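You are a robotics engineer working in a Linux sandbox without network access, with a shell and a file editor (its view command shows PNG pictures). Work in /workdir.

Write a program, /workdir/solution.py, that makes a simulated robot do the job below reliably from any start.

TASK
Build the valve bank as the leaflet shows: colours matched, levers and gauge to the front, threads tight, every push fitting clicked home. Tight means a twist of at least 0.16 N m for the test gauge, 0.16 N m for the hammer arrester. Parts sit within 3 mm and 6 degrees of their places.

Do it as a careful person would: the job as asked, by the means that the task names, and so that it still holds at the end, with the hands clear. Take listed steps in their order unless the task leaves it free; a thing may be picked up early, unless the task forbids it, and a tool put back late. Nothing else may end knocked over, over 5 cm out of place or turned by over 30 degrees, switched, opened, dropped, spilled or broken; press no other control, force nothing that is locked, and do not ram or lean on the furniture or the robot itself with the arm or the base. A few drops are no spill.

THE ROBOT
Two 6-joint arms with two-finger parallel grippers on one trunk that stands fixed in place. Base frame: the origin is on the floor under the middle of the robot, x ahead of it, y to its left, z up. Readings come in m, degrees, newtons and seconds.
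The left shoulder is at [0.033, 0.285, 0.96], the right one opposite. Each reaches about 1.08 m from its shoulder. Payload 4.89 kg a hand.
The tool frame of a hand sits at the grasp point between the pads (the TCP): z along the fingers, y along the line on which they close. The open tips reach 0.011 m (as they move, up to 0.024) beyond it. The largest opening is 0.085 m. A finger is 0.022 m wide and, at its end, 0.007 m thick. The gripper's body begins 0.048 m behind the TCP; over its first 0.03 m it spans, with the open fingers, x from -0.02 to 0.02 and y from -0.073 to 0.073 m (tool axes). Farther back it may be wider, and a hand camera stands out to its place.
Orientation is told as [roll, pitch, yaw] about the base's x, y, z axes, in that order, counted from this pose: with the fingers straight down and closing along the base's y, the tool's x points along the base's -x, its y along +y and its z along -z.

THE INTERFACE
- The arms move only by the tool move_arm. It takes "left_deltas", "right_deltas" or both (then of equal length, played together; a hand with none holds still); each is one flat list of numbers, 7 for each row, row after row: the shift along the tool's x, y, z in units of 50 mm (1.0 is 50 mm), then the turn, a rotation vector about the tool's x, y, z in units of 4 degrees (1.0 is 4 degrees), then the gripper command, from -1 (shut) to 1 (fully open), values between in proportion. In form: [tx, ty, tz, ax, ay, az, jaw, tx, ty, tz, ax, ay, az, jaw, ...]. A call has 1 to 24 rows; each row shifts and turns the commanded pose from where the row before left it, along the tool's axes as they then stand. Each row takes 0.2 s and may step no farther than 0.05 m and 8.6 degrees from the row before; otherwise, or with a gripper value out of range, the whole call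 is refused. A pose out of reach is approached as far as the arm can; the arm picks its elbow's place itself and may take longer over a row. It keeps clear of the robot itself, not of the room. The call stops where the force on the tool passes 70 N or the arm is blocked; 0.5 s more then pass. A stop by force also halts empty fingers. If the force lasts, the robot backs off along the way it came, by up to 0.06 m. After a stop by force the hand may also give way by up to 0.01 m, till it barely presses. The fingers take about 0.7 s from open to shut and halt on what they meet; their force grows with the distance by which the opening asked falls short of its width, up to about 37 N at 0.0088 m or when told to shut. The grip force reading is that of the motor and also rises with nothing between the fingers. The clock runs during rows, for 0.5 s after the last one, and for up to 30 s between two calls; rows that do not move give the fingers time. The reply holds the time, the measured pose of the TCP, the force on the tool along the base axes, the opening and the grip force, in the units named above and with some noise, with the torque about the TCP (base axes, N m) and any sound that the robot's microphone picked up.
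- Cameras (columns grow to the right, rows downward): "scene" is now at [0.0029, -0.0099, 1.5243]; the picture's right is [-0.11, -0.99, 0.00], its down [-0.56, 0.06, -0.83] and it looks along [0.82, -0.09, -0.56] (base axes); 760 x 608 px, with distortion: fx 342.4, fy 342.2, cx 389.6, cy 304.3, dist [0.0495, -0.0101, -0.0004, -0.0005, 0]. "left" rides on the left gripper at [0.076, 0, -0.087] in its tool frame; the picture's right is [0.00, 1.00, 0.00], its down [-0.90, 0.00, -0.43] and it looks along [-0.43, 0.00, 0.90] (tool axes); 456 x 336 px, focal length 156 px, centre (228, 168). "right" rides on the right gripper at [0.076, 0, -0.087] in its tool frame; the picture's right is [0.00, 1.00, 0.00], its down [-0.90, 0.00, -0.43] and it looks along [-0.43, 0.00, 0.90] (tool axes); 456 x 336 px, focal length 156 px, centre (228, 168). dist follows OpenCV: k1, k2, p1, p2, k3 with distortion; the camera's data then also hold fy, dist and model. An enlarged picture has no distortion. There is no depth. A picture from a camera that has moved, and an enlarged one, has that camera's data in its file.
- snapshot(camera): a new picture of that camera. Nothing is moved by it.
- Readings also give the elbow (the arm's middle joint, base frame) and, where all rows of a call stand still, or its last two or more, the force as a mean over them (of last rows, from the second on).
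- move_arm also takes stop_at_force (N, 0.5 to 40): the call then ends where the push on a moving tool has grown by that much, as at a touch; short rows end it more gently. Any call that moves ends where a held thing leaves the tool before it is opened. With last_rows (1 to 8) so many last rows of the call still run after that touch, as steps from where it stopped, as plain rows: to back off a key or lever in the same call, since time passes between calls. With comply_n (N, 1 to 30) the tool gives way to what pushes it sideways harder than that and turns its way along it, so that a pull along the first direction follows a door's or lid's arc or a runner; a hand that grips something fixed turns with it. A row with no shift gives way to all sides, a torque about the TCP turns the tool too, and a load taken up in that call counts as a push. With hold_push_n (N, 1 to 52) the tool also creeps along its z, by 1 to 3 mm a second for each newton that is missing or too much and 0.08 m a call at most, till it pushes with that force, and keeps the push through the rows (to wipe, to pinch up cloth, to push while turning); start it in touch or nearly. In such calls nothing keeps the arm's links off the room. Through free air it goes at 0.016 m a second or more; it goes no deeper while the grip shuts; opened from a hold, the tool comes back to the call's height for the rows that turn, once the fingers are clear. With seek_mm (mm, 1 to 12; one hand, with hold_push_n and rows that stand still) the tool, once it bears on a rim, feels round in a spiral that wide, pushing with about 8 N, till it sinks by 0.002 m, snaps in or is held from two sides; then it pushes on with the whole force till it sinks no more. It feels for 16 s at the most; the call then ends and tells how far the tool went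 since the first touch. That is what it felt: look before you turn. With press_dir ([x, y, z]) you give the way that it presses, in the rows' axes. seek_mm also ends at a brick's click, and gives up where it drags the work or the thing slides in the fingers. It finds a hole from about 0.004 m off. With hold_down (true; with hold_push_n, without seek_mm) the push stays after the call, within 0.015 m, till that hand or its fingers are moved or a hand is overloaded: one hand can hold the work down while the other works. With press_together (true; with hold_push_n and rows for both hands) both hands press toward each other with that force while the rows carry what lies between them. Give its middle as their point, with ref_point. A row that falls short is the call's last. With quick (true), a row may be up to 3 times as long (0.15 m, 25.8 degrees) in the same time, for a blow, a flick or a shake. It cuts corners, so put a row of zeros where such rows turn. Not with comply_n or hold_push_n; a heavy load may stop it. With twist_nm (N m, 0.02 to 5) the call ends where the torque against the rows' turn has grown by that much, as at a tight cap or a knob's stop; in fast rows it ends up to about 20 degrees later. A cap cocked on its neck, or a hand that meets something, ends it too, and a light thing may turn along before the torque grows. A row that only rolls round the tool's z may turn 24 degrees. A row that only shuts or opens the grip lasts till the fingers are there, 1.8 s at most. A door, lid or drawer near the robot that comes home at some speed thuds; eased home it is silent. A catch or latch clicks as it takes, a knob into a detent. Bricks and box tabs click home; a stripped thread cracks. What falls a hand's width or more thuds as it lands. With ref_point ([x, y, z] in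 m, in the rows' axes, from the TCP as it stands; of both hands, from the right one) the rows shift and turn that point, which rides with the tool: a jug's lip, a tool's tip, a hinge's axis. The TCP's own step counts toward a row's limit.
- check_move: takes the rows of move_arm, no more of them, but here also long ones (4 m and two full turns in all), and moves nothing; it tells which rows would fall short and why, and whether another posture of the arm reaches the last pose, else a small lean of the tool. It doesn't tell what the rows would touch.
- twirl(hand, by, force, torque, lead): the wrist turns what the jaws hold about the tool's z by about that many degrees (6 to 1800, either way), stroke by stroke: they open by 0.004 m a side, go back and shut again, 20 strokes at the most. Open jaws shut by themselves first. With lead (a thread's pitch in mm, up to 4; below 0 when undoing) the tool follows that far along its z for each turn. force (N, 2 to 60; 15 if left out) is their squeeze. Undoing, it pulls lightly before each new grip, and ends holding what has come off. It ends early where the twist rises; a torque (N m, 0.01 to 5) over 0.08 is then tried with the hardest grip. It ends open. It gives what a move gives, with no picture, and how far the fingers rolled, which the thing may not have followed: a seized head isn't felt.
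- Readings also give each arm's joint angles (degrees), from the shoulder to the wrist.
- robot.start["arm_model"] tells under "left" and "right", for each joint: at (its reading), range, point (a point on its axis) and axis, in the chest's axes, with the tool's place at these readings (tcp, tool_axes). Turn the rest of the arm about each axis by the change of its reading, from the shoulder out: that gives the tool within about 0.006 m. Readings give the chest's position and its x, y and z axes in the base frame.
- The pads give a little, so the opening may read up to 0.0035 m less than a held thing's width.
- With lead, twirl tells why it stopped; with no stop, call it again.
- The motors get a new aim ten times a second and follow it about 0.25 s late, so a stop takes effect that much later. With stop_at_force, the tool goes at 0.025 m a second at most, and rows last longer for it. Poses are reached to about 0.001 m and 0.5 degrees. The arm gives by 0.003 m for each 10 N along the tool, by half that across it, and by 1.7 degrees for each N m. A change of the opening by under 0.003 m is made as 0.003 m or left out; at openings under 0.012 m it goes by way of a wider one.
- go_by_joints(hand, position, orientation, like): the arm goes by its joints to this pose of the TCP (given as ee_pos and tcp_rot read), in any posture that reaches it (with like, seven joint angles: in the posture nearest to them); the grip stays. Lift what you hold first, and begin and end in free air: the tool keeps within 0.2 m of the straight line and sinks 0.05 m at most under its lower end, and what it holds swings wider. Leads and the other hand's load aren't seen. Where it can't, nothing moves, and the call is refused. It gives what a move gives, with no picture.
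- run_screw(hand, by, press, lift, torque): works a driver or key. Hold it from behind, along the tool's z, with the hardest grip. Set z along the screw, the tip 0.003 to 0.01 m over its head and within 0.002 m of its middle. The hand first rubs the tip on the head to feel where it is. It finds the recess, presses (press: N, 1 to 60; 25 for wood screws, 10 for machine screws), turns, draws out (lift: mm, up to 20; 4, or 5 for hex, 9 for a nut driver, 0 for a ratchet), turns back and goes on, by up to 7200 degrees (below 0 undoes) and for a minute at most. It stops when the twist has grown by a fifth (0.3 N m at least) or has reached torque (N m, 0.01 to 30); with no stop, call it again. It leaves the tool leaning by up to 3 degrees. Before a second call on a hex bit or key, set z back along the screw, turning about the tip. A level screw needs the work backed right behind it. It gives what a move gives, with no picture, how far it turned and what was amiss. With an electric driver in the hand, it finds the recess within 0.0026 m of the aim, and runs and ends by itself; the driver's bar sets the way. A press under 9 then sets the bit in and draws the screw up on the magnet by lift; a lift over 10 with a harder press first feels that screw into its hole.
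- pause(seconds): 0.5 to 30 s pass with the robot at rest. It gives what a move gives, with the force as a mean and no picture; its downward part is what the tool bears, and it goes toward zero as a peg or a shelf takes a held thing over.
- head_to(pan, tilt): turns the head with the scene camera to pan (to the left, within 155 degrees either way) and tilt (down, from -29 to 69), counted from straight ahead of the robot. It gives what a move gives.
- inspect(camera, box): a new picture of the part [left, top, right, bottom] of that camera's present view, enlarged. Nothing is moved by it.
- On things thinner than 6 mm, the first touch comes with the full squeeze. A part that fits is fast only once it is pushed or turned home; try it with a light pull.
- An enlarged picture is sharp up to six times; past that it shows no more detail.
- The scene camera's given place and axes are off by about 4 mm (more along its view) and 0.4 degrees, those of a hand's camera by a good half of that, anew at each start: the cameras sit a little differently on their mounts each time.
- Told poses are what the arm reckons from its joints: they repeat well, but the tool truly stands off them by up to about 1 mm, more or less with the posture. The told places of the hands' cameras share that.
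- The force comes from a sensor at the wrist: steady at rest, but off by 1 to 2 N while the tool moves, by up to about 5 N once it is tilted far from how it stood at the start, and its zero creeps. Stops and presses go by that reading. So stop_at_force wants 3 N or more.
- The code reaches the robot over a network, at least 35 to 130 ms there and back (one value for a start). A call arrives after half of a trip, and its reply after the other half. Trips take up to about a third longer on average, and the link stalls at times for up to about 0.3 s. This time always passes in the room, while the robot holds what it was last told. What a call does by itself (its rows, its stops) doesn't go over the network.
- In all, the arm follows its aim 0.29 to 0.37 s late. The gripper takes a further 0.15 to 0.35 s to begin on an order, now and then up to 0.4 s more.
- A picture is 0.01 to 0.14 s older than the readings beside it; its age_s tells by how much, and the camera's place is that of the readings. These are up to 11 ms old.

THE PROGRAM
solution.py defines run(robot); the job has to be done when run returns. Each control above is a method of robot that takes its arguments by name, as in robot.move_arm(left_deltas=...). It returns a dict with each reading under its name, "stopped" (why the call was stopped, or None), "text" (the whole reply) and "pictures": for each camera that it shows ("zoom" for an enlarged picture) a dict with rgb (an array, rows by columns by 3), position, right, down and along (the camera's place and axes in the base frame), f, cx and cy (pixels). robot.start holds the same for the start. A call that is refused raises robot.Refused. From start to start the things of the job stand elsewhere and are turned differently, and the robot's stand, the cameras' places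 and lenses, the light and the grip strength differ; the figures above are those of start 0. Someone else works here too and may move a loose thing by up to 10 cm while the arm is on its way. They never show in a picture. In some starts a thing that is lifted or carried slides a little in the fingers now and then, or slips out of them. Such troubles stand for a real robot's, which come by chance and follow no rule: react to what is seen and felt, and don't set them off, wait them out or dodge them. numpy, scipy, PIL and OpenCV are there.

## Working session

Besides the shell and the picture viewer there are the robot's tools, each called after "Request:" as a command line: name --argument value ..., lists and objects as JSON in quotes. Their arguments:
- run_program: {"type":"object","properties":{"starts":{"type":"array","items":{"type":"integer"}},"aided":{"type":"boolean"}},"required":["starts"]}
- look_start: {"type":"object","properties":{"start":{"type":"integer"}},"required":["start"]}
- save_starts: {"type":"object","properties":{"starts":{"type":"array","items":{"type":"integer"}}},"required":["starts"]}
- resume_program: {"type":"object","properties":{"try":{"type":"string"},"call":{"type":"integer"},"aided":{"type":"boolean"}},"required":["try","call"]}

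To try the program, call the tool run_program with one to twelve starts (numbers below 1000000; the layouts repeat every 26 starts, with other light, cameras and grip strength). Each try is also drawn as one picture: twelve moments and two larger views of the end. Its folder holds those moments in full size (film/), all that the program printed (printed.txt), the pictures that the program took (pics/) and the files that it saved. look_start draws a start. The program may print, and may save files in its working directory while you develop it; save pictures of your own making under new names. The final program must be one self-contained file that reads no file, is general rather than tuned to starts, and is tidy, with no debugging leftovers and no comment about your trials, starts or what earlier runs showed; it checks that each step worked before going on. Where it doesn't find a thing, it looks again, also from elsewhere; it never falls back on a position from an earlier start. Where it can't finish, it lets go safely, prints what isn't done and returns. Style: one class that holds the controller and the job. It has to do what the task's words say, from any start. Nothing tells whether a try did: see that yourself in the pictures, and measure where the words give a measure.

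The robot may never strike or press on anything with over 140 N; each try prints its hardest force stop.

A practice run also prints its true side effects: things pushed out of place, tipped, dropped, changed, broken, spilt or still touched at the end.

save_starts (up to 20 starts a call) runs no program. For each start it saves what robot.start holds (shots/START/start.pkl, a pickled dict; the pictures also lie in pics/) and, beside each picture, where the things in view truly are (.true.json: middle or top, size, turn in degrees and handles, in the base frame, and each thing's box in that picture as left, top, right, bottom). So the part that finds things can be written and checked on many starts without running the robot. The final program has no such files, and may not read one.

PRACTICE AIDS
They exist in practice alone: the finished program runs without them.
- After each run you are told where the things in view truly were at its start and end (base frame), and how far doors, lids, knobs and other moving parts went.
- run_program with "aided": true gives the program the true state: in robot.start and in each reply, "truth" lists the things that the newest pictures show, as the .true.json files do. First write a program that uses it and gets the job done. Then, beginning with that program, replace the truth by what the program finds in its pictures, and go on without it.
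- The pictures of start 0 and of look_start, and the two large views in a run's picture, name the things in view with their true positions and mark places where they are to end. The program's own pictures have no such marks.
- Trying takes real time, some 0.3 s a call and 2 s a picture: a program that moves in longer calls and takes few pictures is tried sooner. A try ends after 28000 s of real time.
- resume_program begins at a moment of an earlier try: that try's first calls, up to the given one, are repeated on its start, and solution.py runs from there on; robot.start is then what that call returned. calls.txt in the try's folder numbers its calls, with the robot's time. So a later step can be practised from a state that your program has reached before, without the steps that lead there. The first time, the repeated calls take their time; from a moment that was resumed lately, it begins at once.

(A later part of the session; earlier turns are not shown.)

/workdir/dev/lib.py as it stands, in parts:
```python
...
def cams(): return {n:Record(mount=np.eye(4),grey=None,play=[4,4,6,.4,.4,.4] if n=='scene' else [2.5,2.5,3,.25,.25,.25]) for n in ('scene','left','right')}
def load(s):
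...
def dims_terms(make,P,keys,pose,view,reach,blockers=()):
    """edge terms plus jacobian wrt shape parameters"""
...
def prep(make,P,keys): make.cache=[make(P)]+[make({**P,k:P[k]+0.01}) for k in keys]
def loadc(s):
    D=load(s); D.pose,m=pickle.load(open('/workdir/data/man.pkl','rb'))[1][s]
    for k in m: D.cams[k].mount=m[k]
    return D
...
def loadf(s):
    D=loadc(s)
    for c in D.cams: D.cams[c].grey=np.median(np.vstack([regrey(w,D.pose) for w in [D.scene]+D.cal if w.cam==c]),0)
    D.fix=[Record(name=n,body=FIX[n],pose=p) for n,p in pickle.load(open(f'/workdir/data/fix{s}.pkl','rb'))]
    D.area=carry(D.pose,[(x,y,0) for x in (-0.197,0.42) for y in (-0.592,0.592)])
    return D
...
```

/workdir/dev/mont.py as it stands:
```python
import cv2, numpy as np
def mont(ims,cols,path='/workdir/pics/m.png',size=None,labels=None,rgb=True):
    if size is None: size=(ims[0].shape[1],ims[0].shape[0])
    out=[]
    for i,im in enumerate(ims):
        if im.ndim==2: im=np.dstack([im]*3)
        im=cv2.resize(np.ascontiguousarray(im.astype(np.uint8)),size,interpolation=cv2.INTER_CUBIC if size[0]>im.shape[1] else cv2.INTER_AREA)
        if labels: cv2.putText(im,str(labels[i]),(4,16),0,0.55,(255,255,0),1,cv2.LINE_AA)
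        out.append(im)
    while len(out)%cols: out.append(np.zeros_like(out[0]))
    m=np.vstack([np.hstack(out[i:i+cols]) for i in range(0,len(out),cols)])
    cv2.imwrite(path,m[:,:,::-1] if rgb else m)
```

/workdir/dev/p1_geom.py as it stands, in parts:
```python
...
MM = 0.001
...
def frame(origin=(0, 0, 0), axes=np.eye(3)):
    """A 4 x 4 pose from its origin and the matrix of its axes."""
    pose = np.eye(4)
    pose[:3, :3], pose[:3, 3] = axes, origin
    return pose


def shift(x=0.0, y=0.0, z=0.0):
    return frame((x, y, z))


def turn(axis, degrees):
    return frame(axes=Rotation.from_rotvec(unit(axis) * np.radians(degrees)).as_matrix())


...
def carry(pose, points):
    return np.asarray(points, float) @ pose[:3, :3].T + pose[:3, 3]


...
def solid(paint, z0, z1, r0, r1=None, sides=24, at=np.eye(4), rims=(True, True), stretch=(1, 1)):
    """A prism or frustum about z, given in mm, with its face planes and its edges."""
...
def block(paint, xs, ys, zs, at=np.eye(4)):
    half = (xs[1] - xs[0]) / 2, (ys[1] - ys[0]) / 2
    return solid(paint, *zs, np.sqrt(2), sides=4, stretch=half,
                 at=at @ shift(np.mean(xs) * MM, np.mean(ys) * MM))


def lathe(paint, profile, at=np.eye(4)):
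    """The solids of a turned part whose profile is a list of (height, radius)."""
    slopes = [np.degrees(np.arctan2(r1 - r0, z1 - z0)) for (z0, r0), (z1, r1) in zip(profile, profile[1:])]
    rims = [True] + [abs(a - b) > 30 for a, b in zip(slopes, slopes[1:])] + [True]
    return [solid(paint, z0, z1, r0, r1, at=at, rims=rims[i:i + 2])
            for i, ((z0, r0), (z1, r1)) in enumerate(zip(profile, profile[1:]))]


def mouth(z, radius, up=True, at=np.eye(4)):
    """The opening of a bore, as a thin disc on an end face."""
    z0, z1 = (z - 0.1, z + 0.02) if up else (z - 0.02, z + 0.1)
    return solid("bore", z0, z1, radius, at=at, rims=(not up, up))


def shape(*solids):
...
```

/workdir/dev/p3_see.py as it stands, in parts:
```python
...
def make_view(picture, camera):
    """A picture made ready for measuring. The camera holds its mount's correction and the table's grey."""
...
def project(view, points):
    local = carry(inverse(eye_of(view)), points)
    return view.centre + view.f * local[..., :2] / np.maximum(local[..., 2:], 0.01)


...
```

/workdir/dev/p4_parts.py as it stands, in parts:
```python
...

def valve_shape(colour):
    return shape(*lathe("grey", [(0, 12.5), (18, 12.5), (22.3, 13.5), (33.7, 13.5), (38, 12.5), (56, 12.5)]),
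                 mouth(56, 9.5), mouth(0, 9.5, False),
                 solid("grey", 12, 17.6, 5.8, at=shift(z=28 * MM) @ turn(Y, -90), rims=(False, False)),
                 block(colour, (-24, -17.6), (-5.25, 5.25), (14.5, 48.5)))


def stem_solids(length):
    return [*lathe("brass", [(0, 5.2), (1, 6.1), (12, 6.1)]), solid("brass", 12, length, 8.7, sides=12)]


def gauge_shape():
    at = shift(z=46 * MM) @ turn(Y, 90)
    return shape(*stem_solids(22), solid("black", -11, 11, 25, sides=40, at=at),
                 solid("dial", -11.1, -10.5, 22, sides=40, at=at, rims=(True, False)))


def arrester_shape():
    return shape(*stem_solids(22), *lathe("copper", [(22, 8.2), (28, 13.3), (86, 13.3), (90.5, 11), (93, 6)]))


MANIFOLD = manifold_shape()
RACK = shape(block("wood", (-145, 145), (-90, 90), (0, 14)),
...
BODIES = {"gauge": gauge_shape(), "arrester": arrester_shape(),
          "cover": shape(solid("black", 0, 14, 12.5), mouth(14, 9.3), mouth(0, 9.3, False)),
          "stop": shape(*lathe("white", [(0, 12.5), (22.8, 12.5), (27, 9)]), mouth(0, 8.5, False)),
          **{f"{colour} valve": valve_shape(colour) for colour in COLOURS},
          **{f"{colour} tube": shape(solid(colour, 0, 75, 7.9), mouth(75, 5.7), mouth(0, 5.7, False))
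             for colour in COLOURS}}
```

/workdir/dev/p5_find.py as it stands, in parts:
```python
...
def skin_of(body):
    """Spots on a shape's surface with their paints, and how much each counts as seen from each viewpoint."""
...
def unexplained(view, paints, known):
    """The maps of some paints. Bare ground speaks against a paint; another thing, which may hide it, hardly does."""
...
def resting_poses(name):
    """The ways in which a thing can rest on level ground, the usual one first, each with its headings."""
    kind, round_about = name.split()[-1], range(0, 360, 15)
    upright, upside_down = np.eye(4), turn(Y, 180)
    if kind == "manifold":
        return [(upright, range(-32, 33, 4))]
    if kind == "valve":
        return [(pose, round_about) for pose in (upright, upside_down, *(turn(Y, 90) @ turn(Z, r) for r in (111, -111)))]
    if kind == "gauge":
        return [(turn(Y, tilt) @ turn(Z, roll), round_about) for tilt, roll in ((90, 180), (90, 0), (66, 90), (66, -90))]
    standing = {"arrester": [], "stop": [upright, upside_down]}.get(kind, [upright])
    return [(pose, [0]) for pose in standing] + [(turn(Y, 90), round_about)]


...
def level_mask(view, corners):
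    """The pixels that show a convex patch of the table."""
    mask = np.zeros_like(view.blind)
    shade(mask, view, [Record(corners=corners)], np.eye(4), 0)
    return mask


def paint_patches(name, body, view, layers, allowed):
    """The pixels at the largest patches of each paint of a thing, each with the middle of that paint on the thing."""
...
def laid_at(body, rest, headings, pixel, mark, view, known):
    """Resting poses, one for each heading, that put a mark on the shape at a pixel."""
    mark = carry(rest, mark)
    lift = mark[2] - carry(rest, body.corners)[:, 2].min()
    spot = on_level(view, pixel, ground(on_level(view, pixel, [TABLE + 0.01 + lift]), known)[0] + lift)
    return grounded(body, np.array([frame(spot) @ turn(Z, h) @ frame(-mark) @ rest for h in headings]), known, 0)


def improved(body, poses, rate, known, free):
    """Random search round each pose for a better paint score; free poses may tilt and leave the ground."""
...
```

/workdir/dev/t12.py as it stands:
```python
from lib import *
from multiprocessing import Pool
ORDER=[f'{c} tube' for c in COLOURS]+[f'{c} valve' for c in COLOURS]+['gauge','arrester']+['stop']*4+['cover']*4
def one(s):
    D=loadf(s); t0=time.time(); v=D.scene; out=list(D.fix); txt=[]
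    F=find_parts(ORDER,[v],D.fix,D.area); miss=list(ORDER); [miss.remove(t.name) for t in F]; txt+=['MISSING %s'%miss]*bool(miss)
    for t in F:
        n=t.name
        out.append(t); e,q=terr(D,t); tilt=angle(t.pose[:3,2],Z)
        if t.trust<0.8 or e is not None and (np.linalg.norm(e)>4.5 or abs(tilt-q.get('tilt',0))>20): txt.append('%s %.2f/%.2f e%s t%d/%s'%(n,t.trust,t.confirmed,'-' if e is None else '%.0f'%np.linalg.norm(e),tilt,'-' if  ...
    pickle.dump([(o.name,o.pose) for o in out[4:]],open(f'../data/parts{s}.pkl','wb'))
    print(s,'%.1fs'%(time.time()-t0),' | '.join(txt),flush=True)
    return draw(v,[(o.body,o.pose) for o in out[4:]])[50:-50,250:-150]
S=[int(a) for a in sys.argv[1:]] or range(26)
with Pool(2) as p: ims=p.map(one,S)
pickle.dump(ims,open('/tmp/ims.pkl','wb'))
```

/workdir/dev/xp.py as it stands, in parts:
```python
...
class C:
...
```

View /workdir/pics/m.png

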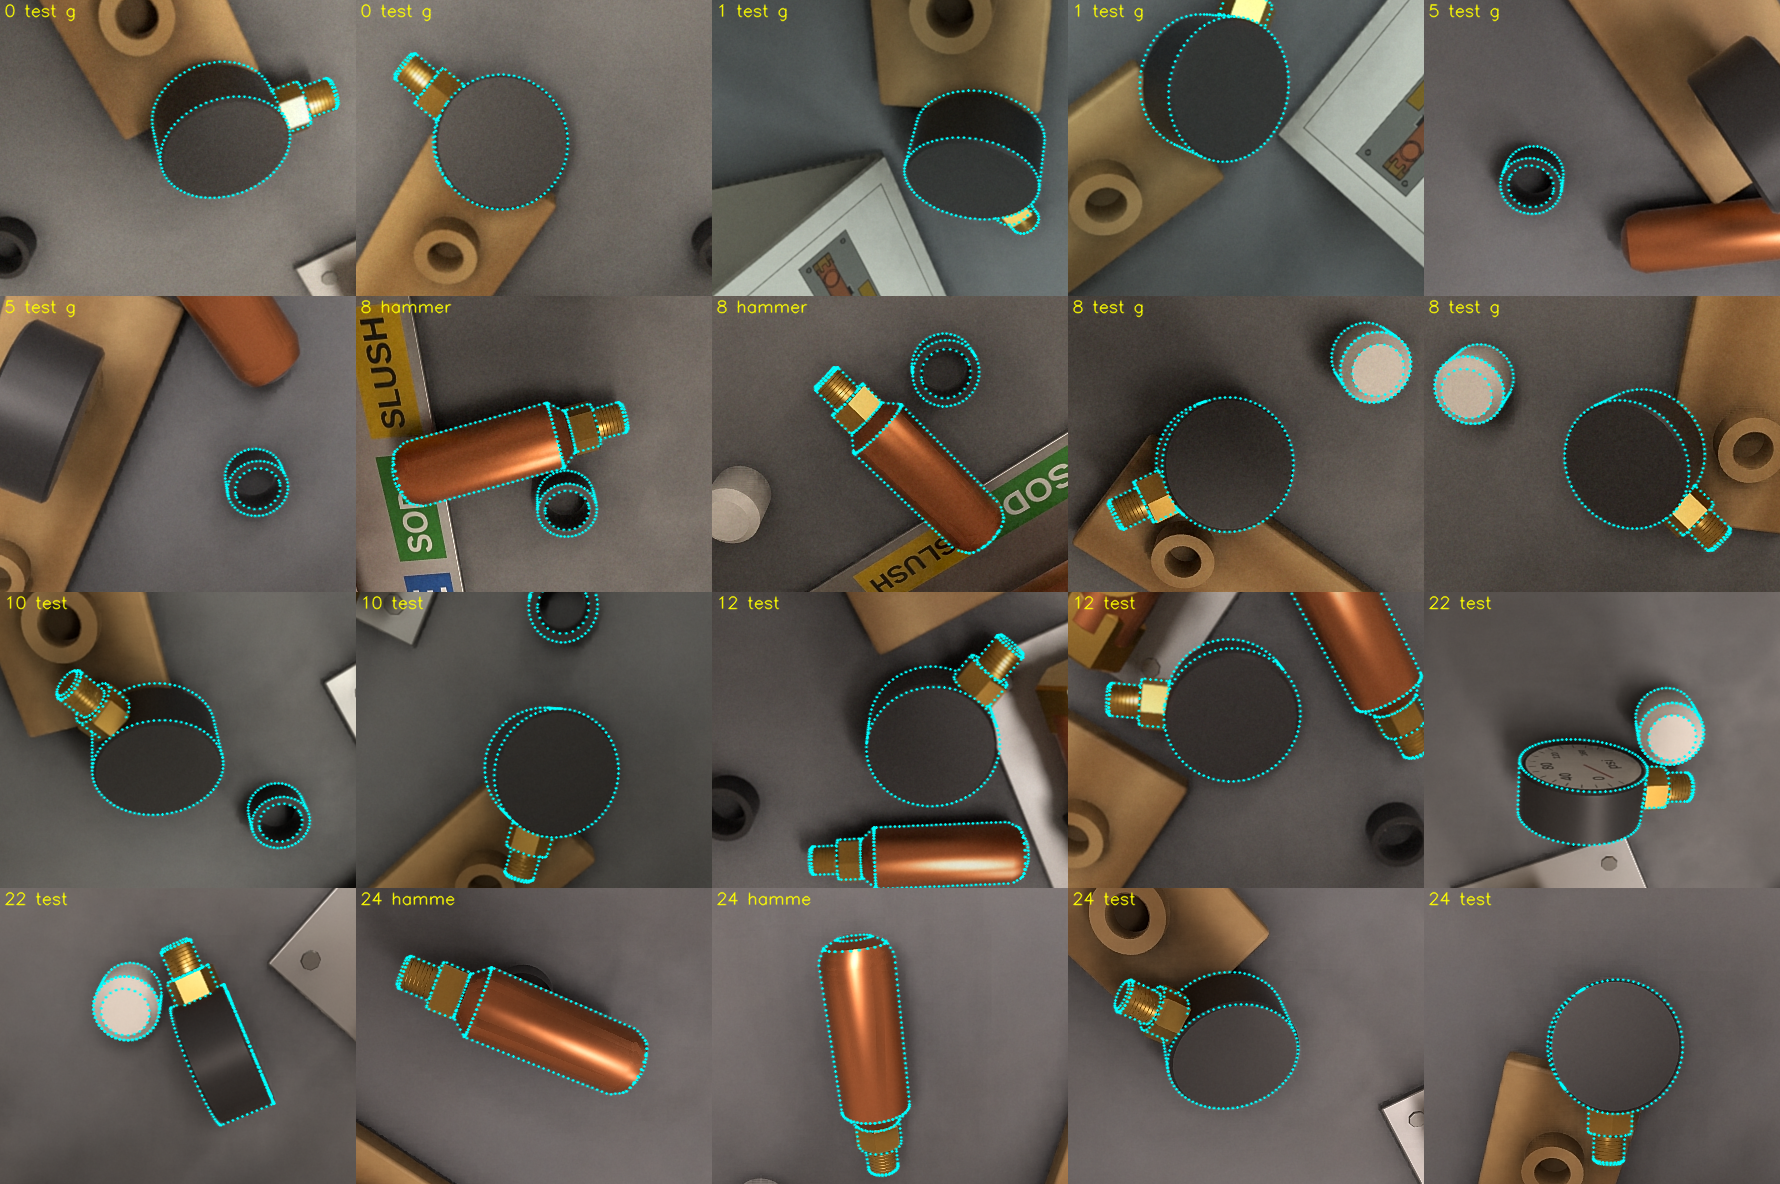

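```bash
cd /workdir/dev; cat > t17.py <<'E'
from lib import *
def valve(P):
    return shape(*lathe("grey", [(0, P['r']), (P['z1'], P['r']), (P['z2'], P['rb']), (P['L']-P['z2'], P['rb']), (P['L']-P['z1'], P['r']), (P['L'], P['r'])]),
                 mouth(P['L'], P['bore']), mouth(0, P['bore'], False),
                 solid("grey", 12, P['x0'], P['rs'], at=shift(z=P['L']/2 * MM) @ turn(Y, -90), rims=(False, False)),
                 block('red', (-P['x1'], -P['x0']), (-P['w'], P['w']), (P['l0'], P['l1'])))
def stem(P): return [*lathe("brass", [(0, P['rt']), (P['c'], P['rs']), (P['h'], P['rs'])]), solid("brass", P['h'], P['h2'], P['rh'], sides=P.get('n',12),at=turn(Z,P.get('ph',0)))]
def gauge(P):
    at = shift(z=P['zc'] * MM) @ turn(Y, 90)
    return shape(*stem(P), solid("black", -P['t'], P['t'], P['R'], sides=40, at=at), solid("dial", -P['t']-.1, -10, 22, sides=40, at=at, rims=(True, False)))
def arrester(P): return shape(*stem(P), *lathe("copper", [(P['h2'], P['r0']), (P['z1'], P['R']), (P['z2'], P['R']), (P['z3'], P['r3']), (P['L'], P['r4'])]))
def cover(P): return shape(solid("black", 0, P['L'], P['r']), mouth(P['L'], P['bore']), mouth(0, P['bore'], False))
def stop(P): return shape(*lathe("white", [(0, P['r']), (P['z1'], P['r']), (P['L'], P['r1'])]))
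def tube(P): return shape(solid('red', 0, P['L'], P['r']), mouth(P['L'], P['bore']))
ST=dict(rt=5.2,c=1,rs=6.1,h=12,h2=22,rh=8.7)
J={'valve':(valve,dict(r=12.5,rb=13.5,z1=18,z2=22.3,L=56,bore=9.5,x0=17.6,x1=24,w=5.25,l0=14.5,l1=48.5,rs=5.8),()),
   'gauge':(gauge,dict(ST,zc=46,t=11,R=25,n=6,ph=0,rh=9.2),('n','h2','ph')),'gauge2':(gauge,dict(ST,zc=46,t=11,R=25,n=6,ph=30,rh=9.2),('n','h2','ph')),
   'arrester':(arrester,dict(ST,r0=8.2,z1=28,R=13.3,z2=86,z3=90.5,r3=11,L=93,r4=6),()),
   'cover':(cover,dict(L=14,r=12.5,bore=9.3),()),'stop':(stop,dict(r=12.5,z1=22.8,L=27,r1=9),()),'tube':(tube,dict(L=75,r=7.9,bore=5.7),())}
items={k:[] for k in J}
for s in range(26):
    D=loadf(s); groups={}
    for v in D.looks: groups.setdefault((v.name,tuple(v.at)),[]).append(v); v.rgb=None
    for name,at,F in pickle.load(open(f'../data/close{s}.pkl','rb')):
        for n,p,tr in F:
            k=n.split()[-1]
            if k in ('valve','gauge','arrester') and tr>1.1: items[k].append([p,groups[(name,tuple(at))],[5,5,5,10,10,10]])
    parts=pickle.load(open(f'../data/parts{s}.pkl','rb'))
    for (name,at),vs in groups.items():
        k=name.split()[-1]
        if k in ('cover','stop','tube'):
            items[k].append([shift(at[0],at[1],0.74 if k!='tube' else 0.754),vs,[5,5,0.3,.1,.1,.1]])
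items['gauge2']=[list(i) for i in items['gauge']]
for k,(make,P,fixed) in J.items():
    keys=[q for q in P if q not in fixed]; P0=dict(P)
    for reach in (2,1.5,1,0.8,0.7,0.6,0.6):
        prep(make,P,keys); N=np.eye(len(keys))*2; g=2*np.array([P0[q]-P[q] for q in keys]); cs=[]
        for it in items[k]:
            it[0],c=fit(make.cache[0],it[0],it[1],it[2],(reach,reach)); cs.append(c); A=[];B=[];W=[];M=[]
            for v in it[1]:
                t,Jd=dims_terms(make,P,keys,it[0],v,reach*MM)
                if t: A.append(np.hstack([t.slope,np.cross(t.points-it[0][:3,3],t.slope)])); B.append(Jd); W.append(t.weight); M.append(t.miss)
            if not A: continue
            A,B,W,M=np.vstack(A),np.vstack(B),np.concatenate(W),np.concatenate(M)
            H=np.linalg.inv(A.T*W@A+np.diag(1/np.square(np.multiply(it[2],[MM]*3+[np.radians(1)]*3)))); C=B.T*W@A
            N+=B.T*W@B-C@H@C.T; g+=B.T@(W*M)-C@H@(A.T@(W*M))
        for q,d in zip(keys,np.linalg.solve(N,g)): P[q]+=d
    print(k,len(items[k]),'%.2f'%np.mean(cs),{q:round(float(x),2) for q,x in P.items()},flush=True)
E
python t17.py
```

```text
valve 35 0.79 {'r': 12.65, 'rb': 13.66, 'z1': 17.65, 'z2': 22.05, 'L': 56.2, 'bore': 9.52, 'x0': 17.75, 'x1': 23.72, 'w': 4.59, 'l0': 14.65, 'l1': 49.48, 'rs': 6.13}
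gauge 12 0.67 {'rt': 4.93, 'c': 0.03, 'rs': 5.93, 'h': 11.58, 'h2': 22.0, 'rh': 9.57, 'zc': 45.99, 't': 9.89, 'R': 24.98, 'n': 6.0, 'ph': 0.0}
gauge2 12 0.72 {'rt': 5.07, 'c': 0.07, 'rs': 5.97, 'h': 11.78, 'h2': 22.0, 'rh': 9.89, 'zc': 46.0, 't': 9.81, 'R': 25.02, 'n': 6.0, 'ph': 30.0}
arrester 23 0.72 {'rt': 4.87, 'c': 0.3, 'rs': 5.93, 'h': 12.48, 'h2': 21.87, 'rh': 9.57, 'r0': 7.7, 'z1': 27.82, 'R': 13.27, 'z2': 85.12, 'z3': 91.27, 'r3': 10.66, 'L': 93.99, 'r4': 3.99}
cover 52 0.84 {'L': 13.53, 'r': 12.54, 'bore': 9.52}
stop 26 0.84 {'r': 12.67, 'z1': 22.75, 'L': 26.8, 'r1': 9.06}
tube 26 0.92 {'L': 74.42, 'r': 8.01, 'bore': 5.83}
```

```bash
cd /workdir/dev; python - <<'E'
s=open('p4_parts.py').read()
i=s.index('def valve_shape'); j=s.index('MANIFOLD = ')
s=s[:i]+'''def valve_shape(colour):
    return shape(*lathe("grey", [(0, 12.6), (17.7, 12.6), (22, 13.6), (34.1, 13.6), (38.4, 12.6), (56.1, 12.6)]),
                 mouth(56.1, 9.5), mouth(0, 9.5, False),
                 solid("grey", 12, 17.7, 6, at=shift(z=28 * MM) @ turn(Y, -90), rims=(False, False)),
                 block(colour, (-23.7, -17.7), (-4.6, 4.6), (14.6, 49.5)))


def gauge_shape():
    at = shift(z=46 * MM) @ turn(Y, 90)
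    return shape(solid("brass", 0, 11.8, 5.95), solid("brass", 11.8, 22, 9.85, sides=6, at=turn(Z, 30)),
                 solid("black", -9.9, 9.9, 25, sides=40, at=at),
                 solid("dial", -10, -9.5, 22, sides=40, at=at, rims=(True, False)))


def arrester_shape():
    return shape(solid("brass", 0, 12.3, 5.95), solid("brass", 12.3, 21.9, 9.55, sides=12),
                 *lathe("copper", [(21.9, 7.7), (27.8, 13.3), (85.1, 13.3), (91.3, 10.7), (94, 4)]))


'''+s[j:]
s=s.replace('shape(solid("black", 0, 14, 12.5), mouth(14, 9.3), mouth(0, 9.3, False))','shape(solid("black", 0, 13.6, 12.55), mouth(13.6, 9.5), mouth(0, 9.5, False))')
s=s.replace('[(0, 12.5), (22.8, 12.5), (27, 9)]','[(0, 12.65), (22.8, 12.65), (26.8, 9.05)]')
s=s.replace('solid(colour, 0, 75, 7.9), mouth(75, 5.7), mouth(0, 5.7, False)','solid(colour, 0, 74.6, 8), mouth(74.6, 5.8), mouth(0, 5.8, False)')
open('p4_parts.py','w').write(s)
s=open('p5_find.py').read()
s=s.replace("""        return [(turn(Y, tilt) @ turn(Z, roll), round_about) for tilt, roll in ((90, 180), (90, 0), (66, 90), (66, -90))]
    standing = {"arrester": [], "stop": [upright, upside_down]}.get(kind, [upright])
    return [(pose, [0]) for pose in standing] + [(turn(Y, 90), round_about)]""","""        return [(turn(Y, tilt) @ turn(Z, roll), round_about) for tilt, roll in ((90, 180), (90, 0), (66, 90), (66, -90), (0, 0))]
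    standing, lying = [(upright, [0])] + [(upside_down, [0])] * (kind == "stop"), [(turn(Y, 90), round_about)]
    return lying + standing if kind == "arrester" else standing + lying""")
open('p5_find.py','w').write(s)
E
cat > t18.py <<'E'
from lib import *
ims=[]
for s in (0,3,8,22,25,15):
    d=pickle.load(open(f'/workdir/data/sv/{s}.pkl','rb')); p=d['wide']; D=loadc(s)
    K=np.array([[p['f'],0,p['cx']-.5],[0,p.get('fy',p['f']),p['cy']-.5],[0,0,1]])
    im=cv2.undistort(p['rgb'],K,np.array(p.get('dist',[0.]*5))); v=make_view({**p,'rgb':im},D.cams['scene'])
    for y,c in ((-0.6,(255,0,0)),(-0.7,(0,255,0)),(-0.8,(0,255,255))):
        for u in project(v,carry(D.pose,[(x,y,-0.74) for x in np.arange(-0.8,0.7,0.03)])): cv2.circle(im,tuple(u.astype(int)),1,c,-1)
    ims.append(im[:,300:]); 
mont(ims,3,size=(460,608))
print(pickle.load(open('/workdir/shots/0/start.pkl','rb'))['arm_model']['left'])
E
python t18.py | cut -c1-1200; python t12.py 5 13 19 22
```

```text
{'at': [11.36, 2.41, 0.0, 97.42, 99.82, 89.9, 11.38], 'range': [[-170.0, 170.0], [-95.0, 112.0], [0.0, 0.0], [2.0, 164.0], [-66.0, 273.0], [-170.0, 170.0], [-175.0, 175.0]], 'point': [[0.06, 0.42, 0.0], [0.0328, 0.2847, 0.0], [0.0328, 0.2847, 0.0], [0.0762, 0.4096, 0.4246], [0.4549, 0.3335, 0.3577], [0.4298, 0.209, 0.3577], [0.5278, 0.1892, 0.2577]], 'axis': [[0.0, 0.0, -1.0], [0.197, 0.9804, 0.0], [0.0, 0.0, 0.0], [0.197, 0.9804, 0.0], [-0.197, -0.9804, 0.0], [0.9804, -0.197, -0.0002], [0.0006, 0.0016, 1.0]], 'slides': [False, False, False, False, False, False, False], 'tcp': [0.5277, 0.1889, 0.1156], 'tool_axes': [[-1.0, -0.0004, 0.0006], [-0.0004, 1.0, -0.0016], [-0.0006, -0.0016, -1.0]]}
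13 12.3s yellow tube 1.28/0.87 e91 t89/0 | red tube 1.23/0.83 e88 t89/0
5 14.4s MISSING ['blue valve'] | gauge 0.79/0.62 e- t0/- | stop 0.74/0.31 e558 t89/0
19 10.4s 
22 12.7s MISSING ['red valve'] | blue valve 0.74/0.84 e1 t89/90
```

View /workdir/pics/m.png

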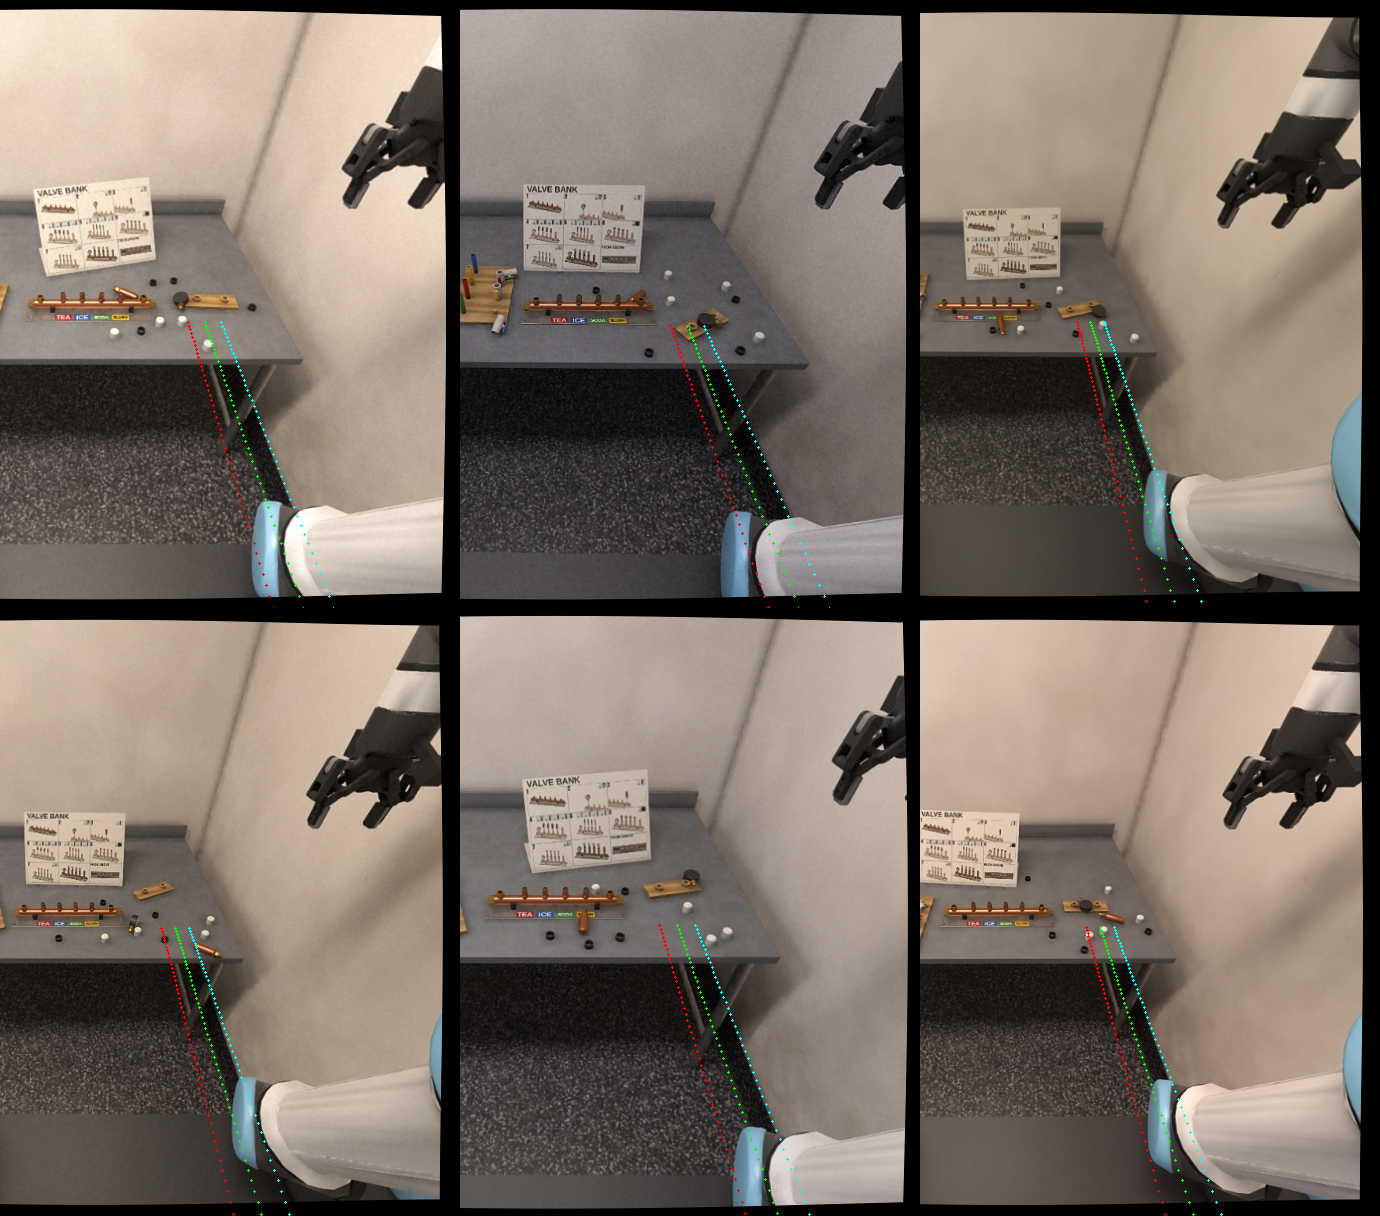

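```bash
cd /workdir/dev; cat > t19.py <<'E'
from lib import *
D=loadf(13); v=D.scene; name='yellow tube'; body=BODIES[name]; known=D.fix; views=[v]
skin=skin_of(body); maps=[unexplained(v,skin.paints,known)]; rate=functools.partial(paint_scores,body,views=views,maps=maps)
patches=list(paint_patches(name,body,v,maps[0],level_mask(v,D.area))); print([p[0] for p in patches])
q=[t for t in D.truth if t['name'].startswith('yellow line')][0]; T=frame(q['centre'])@shift(z=-0.037); print(q['centre'],rate(T[None]),fit(body,T,views,[5,5,.1,.1,.1,8])[1],project(v,q['centre']))
rest,h=resting_poses(name)[0]
g=np.vstack([laid_at(body,rest,h,*p,v,known) for p in patches]); print(g[:,:3,3],rate(g))
p=improved(body,g,rate,known,False); print(p[:,:3,3],rate(p))
for P in p:
    for r in ((3,2,1.3,.8),(9,7,5,3,2,1.3,.8)):
        P2,c=fit(body,P,views,[5,5,.1,.1,.1,8],r); print(P2[:3,3],c)
E
python t19.py
```

```text
[array([406.5, 202.5]), array([397.5, 172.5]), array([448.5, 277.5]), array([412.5, 232.5])]
[0.949, 0.449, 0.791] [0.9498] 0.6767749537362265 [402.895  196.3884]
[[0.9386 0.4424 0.754 ]
 [0.9871 0.4651 0.754 ]
 [0.8293 0.3739 0.754 ]
 [0.8929 0.4238 0.754 ]] [ 0.764   0.2876 -0.1484  0.0172]
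[[0.9485 0.4491 0.754 ]
 [0.9502 0.4481 0.754 ]
 [0.9419 0.4459 0.754 ]
 [0.8204 0.3672 0.754 ]] [0.9469 0.9393 0.795  0.0138]
[0.9493 0.4487 0.754 ] 0.6583162122700962
[0.9493 0.4486 0.754 ] 0.6568960729531971
[0.9494 0.4485 0.754 ] 0.6538319813769706
[0.9493 0.4486 0.754 ] 0.6575312357762135
[0.9414 0.4456 0.754 ] 0.3934823000137449
[0.9492 0.4485 0.754 ] 0.6818218127932067
[0.8202 0.3661 0.754 ] 0.24064868034894193
[0.8159 0.364  0.754 ] 0.30120338566936095
```

```bash
cd /workdir/dev; cat t5.py | sed -n 20,51p; grep -n "def handover_pose" -A28 ../runs/010_start0/solution.py 2>/dev/null | head -5; cat ../runs/013_start0/printed.txt | head -30 | cut -c1-260
```

```text
    best=max((fit(body,shift(dx,dy)@D.rough@turn(Z,w),[D.scene],[20,20,.01,.01,.01,3],(8,6,4,3,2)) for dx in (-0.01,0,0.01) for dy in (0,) for w in (0,)),key=lambda r:r[1])[0]
    D.pose=shift(0.87 if s==25 else 0.82,round((best[1,3]+0.01)/0.05)*0.05-0.01,0.74)
    E=D.scene.told; D.cams['scene'].mount=inverse(E)@D.pose@inverse(best)@E
    D.pose,c=calibrate(body,D.pose,D.cal,(7,6,5,4,3,2,1.5))
    D.cams['scene'].mount=inverse(E)@D.pose@inverse(best)@E
    D.pose,D.c=calibrate(body,D.pose,[D.scene]+D.cal,(3,2,2,1.5,1,.8))
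for it,reach in enumerate((1.5,1.5,1,1,0.8,0.8)):
    prep(manifold,P,keys); n=len(keys); H=np.eye(n)*0.3; g=np.zeros(n)
    for D in Ds:
        D.pose,D.c=calibrate(manifold.cache[0],D.pose,[D.scene]+D.cal,(reach,reach))
        cs=list(D.cams.values()); st=1/np.square(np.multiply([[50,50,.01,.002,.002,5]]+[c.play for c in cs],[MM]*3+[np.radians(1)]*3)).ravel()
        tot=np.concatenate([np.zeros(6)]+[[*c.mount[:3,3],*np.radians(rotation_between(np.eye(4),c.mount))] for c in cs])
        A=np.diag(np.r_[st,np.zeros(n)]); b=np.r_[-st*tot,np.zeros(n)]
        for v in [D.scene]+D.cal:
            t,J=dims_terms(manifold,P,keys,D.pose,v,reach*MM); eye=eye_of(v)
            rows=np.zeros((len(J),24+n)); f=6+6*list(D.cams).index(v.cam)
            rows[:,:6]=np.hstack([t.slope,np.cross(t.points-D.pose[:3,3],t.slope)])
            rows[:,f:f+6]=-np.hstack([t.slope@eye[:3,:3],np.cross(t.points-eye[:3,3],t.slope)@eye[:3,:3]]); rows[:,24:]=J
            A+=rows.T*t.weight@rows; b+=rows.T@(t.weight*t.miss)
        K=np.linalg.solve(A[:24,:24],np.column_stack([A[:24,24:],b[:24]]))
        H+=A[24:,24:]-A[24:,:24]@K[:,:-1]; g+=b[24:]-A[24:,:24]@K[:,-1]
    for k,d in zip(keys,np.linalg.solve(H,g)): P[k]+=d
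    print({k:round(float(v),2) for k,v in P.items()}) if it in (2,5) else 0
body=manifold(P)
for s,D in enumerate(Ds):
    D.pose,D.c=calibrate(body,D.pose,[D.scene]+D.cal,(1,.8,.8))
    print(s,D.pose[:2,3],'%.2f'%np.degrees(np.arctan2(D.pose[1,0],D.pose[0,0])),np.round(D.c,2),*[np.round(D.cams[k].mount[:3,3]/MM,1) for k in D.cams])
for k in D.cams:
    a=np.array([[*D.cams[k].mount[:3,3]/MM,*rotation_between(np.eye(4),D.cams[k].mount)] for D in Ds]); print(k,a.mean(0).round(2),a.std(0).round(2))
print(time.time()-t0)
pickle.dump((P,[(D.pose,{k:c.mount for k,c in D.cams.items()}) for D in Ds]),open('../data/man.pkl','wb'))
D=Ds[3]; mont([draw(v,[(body,D.pose)],2) for v in D.cal[:3]]+[draw(D.scene,[(body,D.pose)],2,(D.pose[:3,3]+[0,0.1,0.03],0.13))],2,size=(760,560))
311:def handover_pose(giver,Gg,Gr,spot):
312-    taker=other(giver); best=None
313-    for tilt,az,roll in itertools.product((15,30,45),range(0,360,30),range(-150,151,30)):
314-        z=np.sin(np.radians(tilt))*heading(az)-np.cos(np.radians(tilt))*Z
315-        Tr=rolled(taker,spot,z,roll); Tg=Tr@inverse(Gr)@Gg
94.76280323536956
   >> ["stopped in row 5 (left hand): the force on the tool changed by as much as was asked; the commanded pose now lies on the row's line, as far along as the tool got"] []
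touch          t=67.0 l p=[0.8201, 0.1522, 0.8622] rot=[0.0, 0.0, 84.9] F=[0.0, -0.2, 1.0] M=[0.01, 0.04, 0.01] w=0.0218 g=36.6 stopped in row 5 (left hand): the force on the tool changed by as much as was asked; the commanded pose now lies on the row's line, 
stroke         t=69.6 l p=[0.8201, 0.1521, 0.8614] rot=[0.0, -0.2, -95.1] F=[-1.2, -2.3, 4.2] M=[0.08, -0.01, 0.05] w=0.0218 g=37.0 
regrip         t=76.4 l p=[0.8201, 0.1525, 0.8598] rot=[0.3, 0.2, 84.9] F=[0.4, -0.3, 0.6] M=[-0.01, 0.02, 0.01] w=0.0218 g=36.3 
stroke         t=78.9 l p=[0.82, 0.1519, 0.8589] rot=[0.1, 0.0, -95.3] F=[-1.0, -2.5, 3.5] M=[0.02, 0.02, 0.05] w=0.0218 g=37.1 
regrip         t=85.6 l p=[0.8201, 0.1524, 0.8569] rot=[0.3, 0.1, 84.9] F=[0.3, -0.5, 0.3] M=[0.05, -0.02, 0.01] w=0.0218 g=36.9 
stroke         t=88.2 l p=[0.8199, 0.1519, 0.8562] rot=[0.1, -0.1, -95.4] F=[-0.5, -2.1, 3.8] M=[0.01, 0.06, 0.04] w=0.0218 g=36.3 
regrip         t=94.8 l p=[0.8202, 0.1526, 0.8546] rot=[0.3, 0.1, 84.6] F=[0.9, -0.3, 0.1] M=[0.05, 0.0, 0.01] w=0.0218 g=36.5 
stroke         t=97.4 l p=[0.8201, 0.1515, 0.8539] rot=[0.0, -0.1, -95.2] F=[-2.1, -2.5, 3.3] M=[0.04, -0.16, 0.04] w=0.0218 g=37.3 
regrip         t=104.2 l p=[0.8202, 0.1523, 0.8512] rot=[0.3, 0.1, 84.8] F=[0.7, -0.2, 0.3] M=[0.03, 0.02, 0.0] w=0.0218 g=36.5 
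stroke         t=106.8 l p=[0.8199, 0.1517, 0.8506] rot=[0.1, -0.1, -95.2] F=[-1.6, -1.8, 4.2] M=[-0.01, 0.03, 0.05] w=0.0218 g=37.2 
regrip         t=113.2 l p=[0.8202, 0.1527, 0.8494] rot=[0.3, 0.0, 84.8] F=[0.7, -0.4, 0.5] M=[0.08, 0.0, 0.0] w=0.0218 g=36.9 
stroke         t=115.4 l p=[0.8204, 0.1516, 0.8487] rot=[0.1, -0.1, -55.4] F=[1.3, -2.1, 3.6] M=[-0.09, -0.15, 0.04] w=0.0218 g=36.3 
[0.8203, 0.1516, 0.8487] [0.1, -0.1, -57.3] [0.02, 0.03, 0.04] 0.0218 None
[0.8204, 0.1516, 0.8487] [0.0, -0.1, -59.3] [0.04, -0.19, 0.04] 0.0218 None
[0.8203, 0.1516, 0.8487] [0.0, -0.1, -61.2] [0.12, 0.08, 0.05] 0.0218 None
[0.8203, 0.1516, 0.8487] [0.0, -0.1, -63.2] [0.05, 0.04, 0.04] 0.0218 None
[0.8203, 0.1516, 0.8487] [0.0, -0.2, -65.6] [0.03, 0.12, 0.05] 0.0218 None
[0.8203, 0.1516, 0.8487] [0.0, -0.2, -67.5] [0.05, 0.15, 0.05] 0.0218 None
[0.8203, 0.1516, 0.8487] [0.0, -0.2, -69.1] [-0.03, 0.05, 0.06] 0.0218 None
[0.8202, 0.1516, 0.8486] [0.0, -0.2, -71.4] [0.05, 0.11, 0.09] 0.0218 None
[0.8202, 0.1516, 0.8486] [0.0, -0.2, -73.1] [0.04, 0.14, 0.13] 0.0218 None
[0.8202, 0.1516, 0.8486] [0.0, -0.2, -75.3] [0.08, 0.1, 0.15] 0.0218 None
[0.8202, 0.1516, 0.8486] [-0.1, -0.2, -77.4] [0.11, 0.05, 0.17] 0.0218 None
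[0.8202, 0.1516, 0.8486] [-0.1, -0.2, -79.1] [0.1, 0.04, 0.17] 0.0218 None
[0.8201, 0.1516, 0.8486] [-0.1, -0.2, -81.2] [0.05, 0.11, 0.21] 0.0218 None
[0.8201, 0.1516, 0.8486] [-0.1, -0.2, -83.1] [-0.07, 0.07, 0.23] 0.0218 None
[0.8201, 0.1516, 0.8486] [-0.1, -0.2, -85.0] [0.08, 0.13, 0.24] 0.0218 None
[0.8201, 0.1516, 0.8486] [-0.1, -0.2, -86.8] [0.03, 0.08, 0.25] 0.0218 None
```

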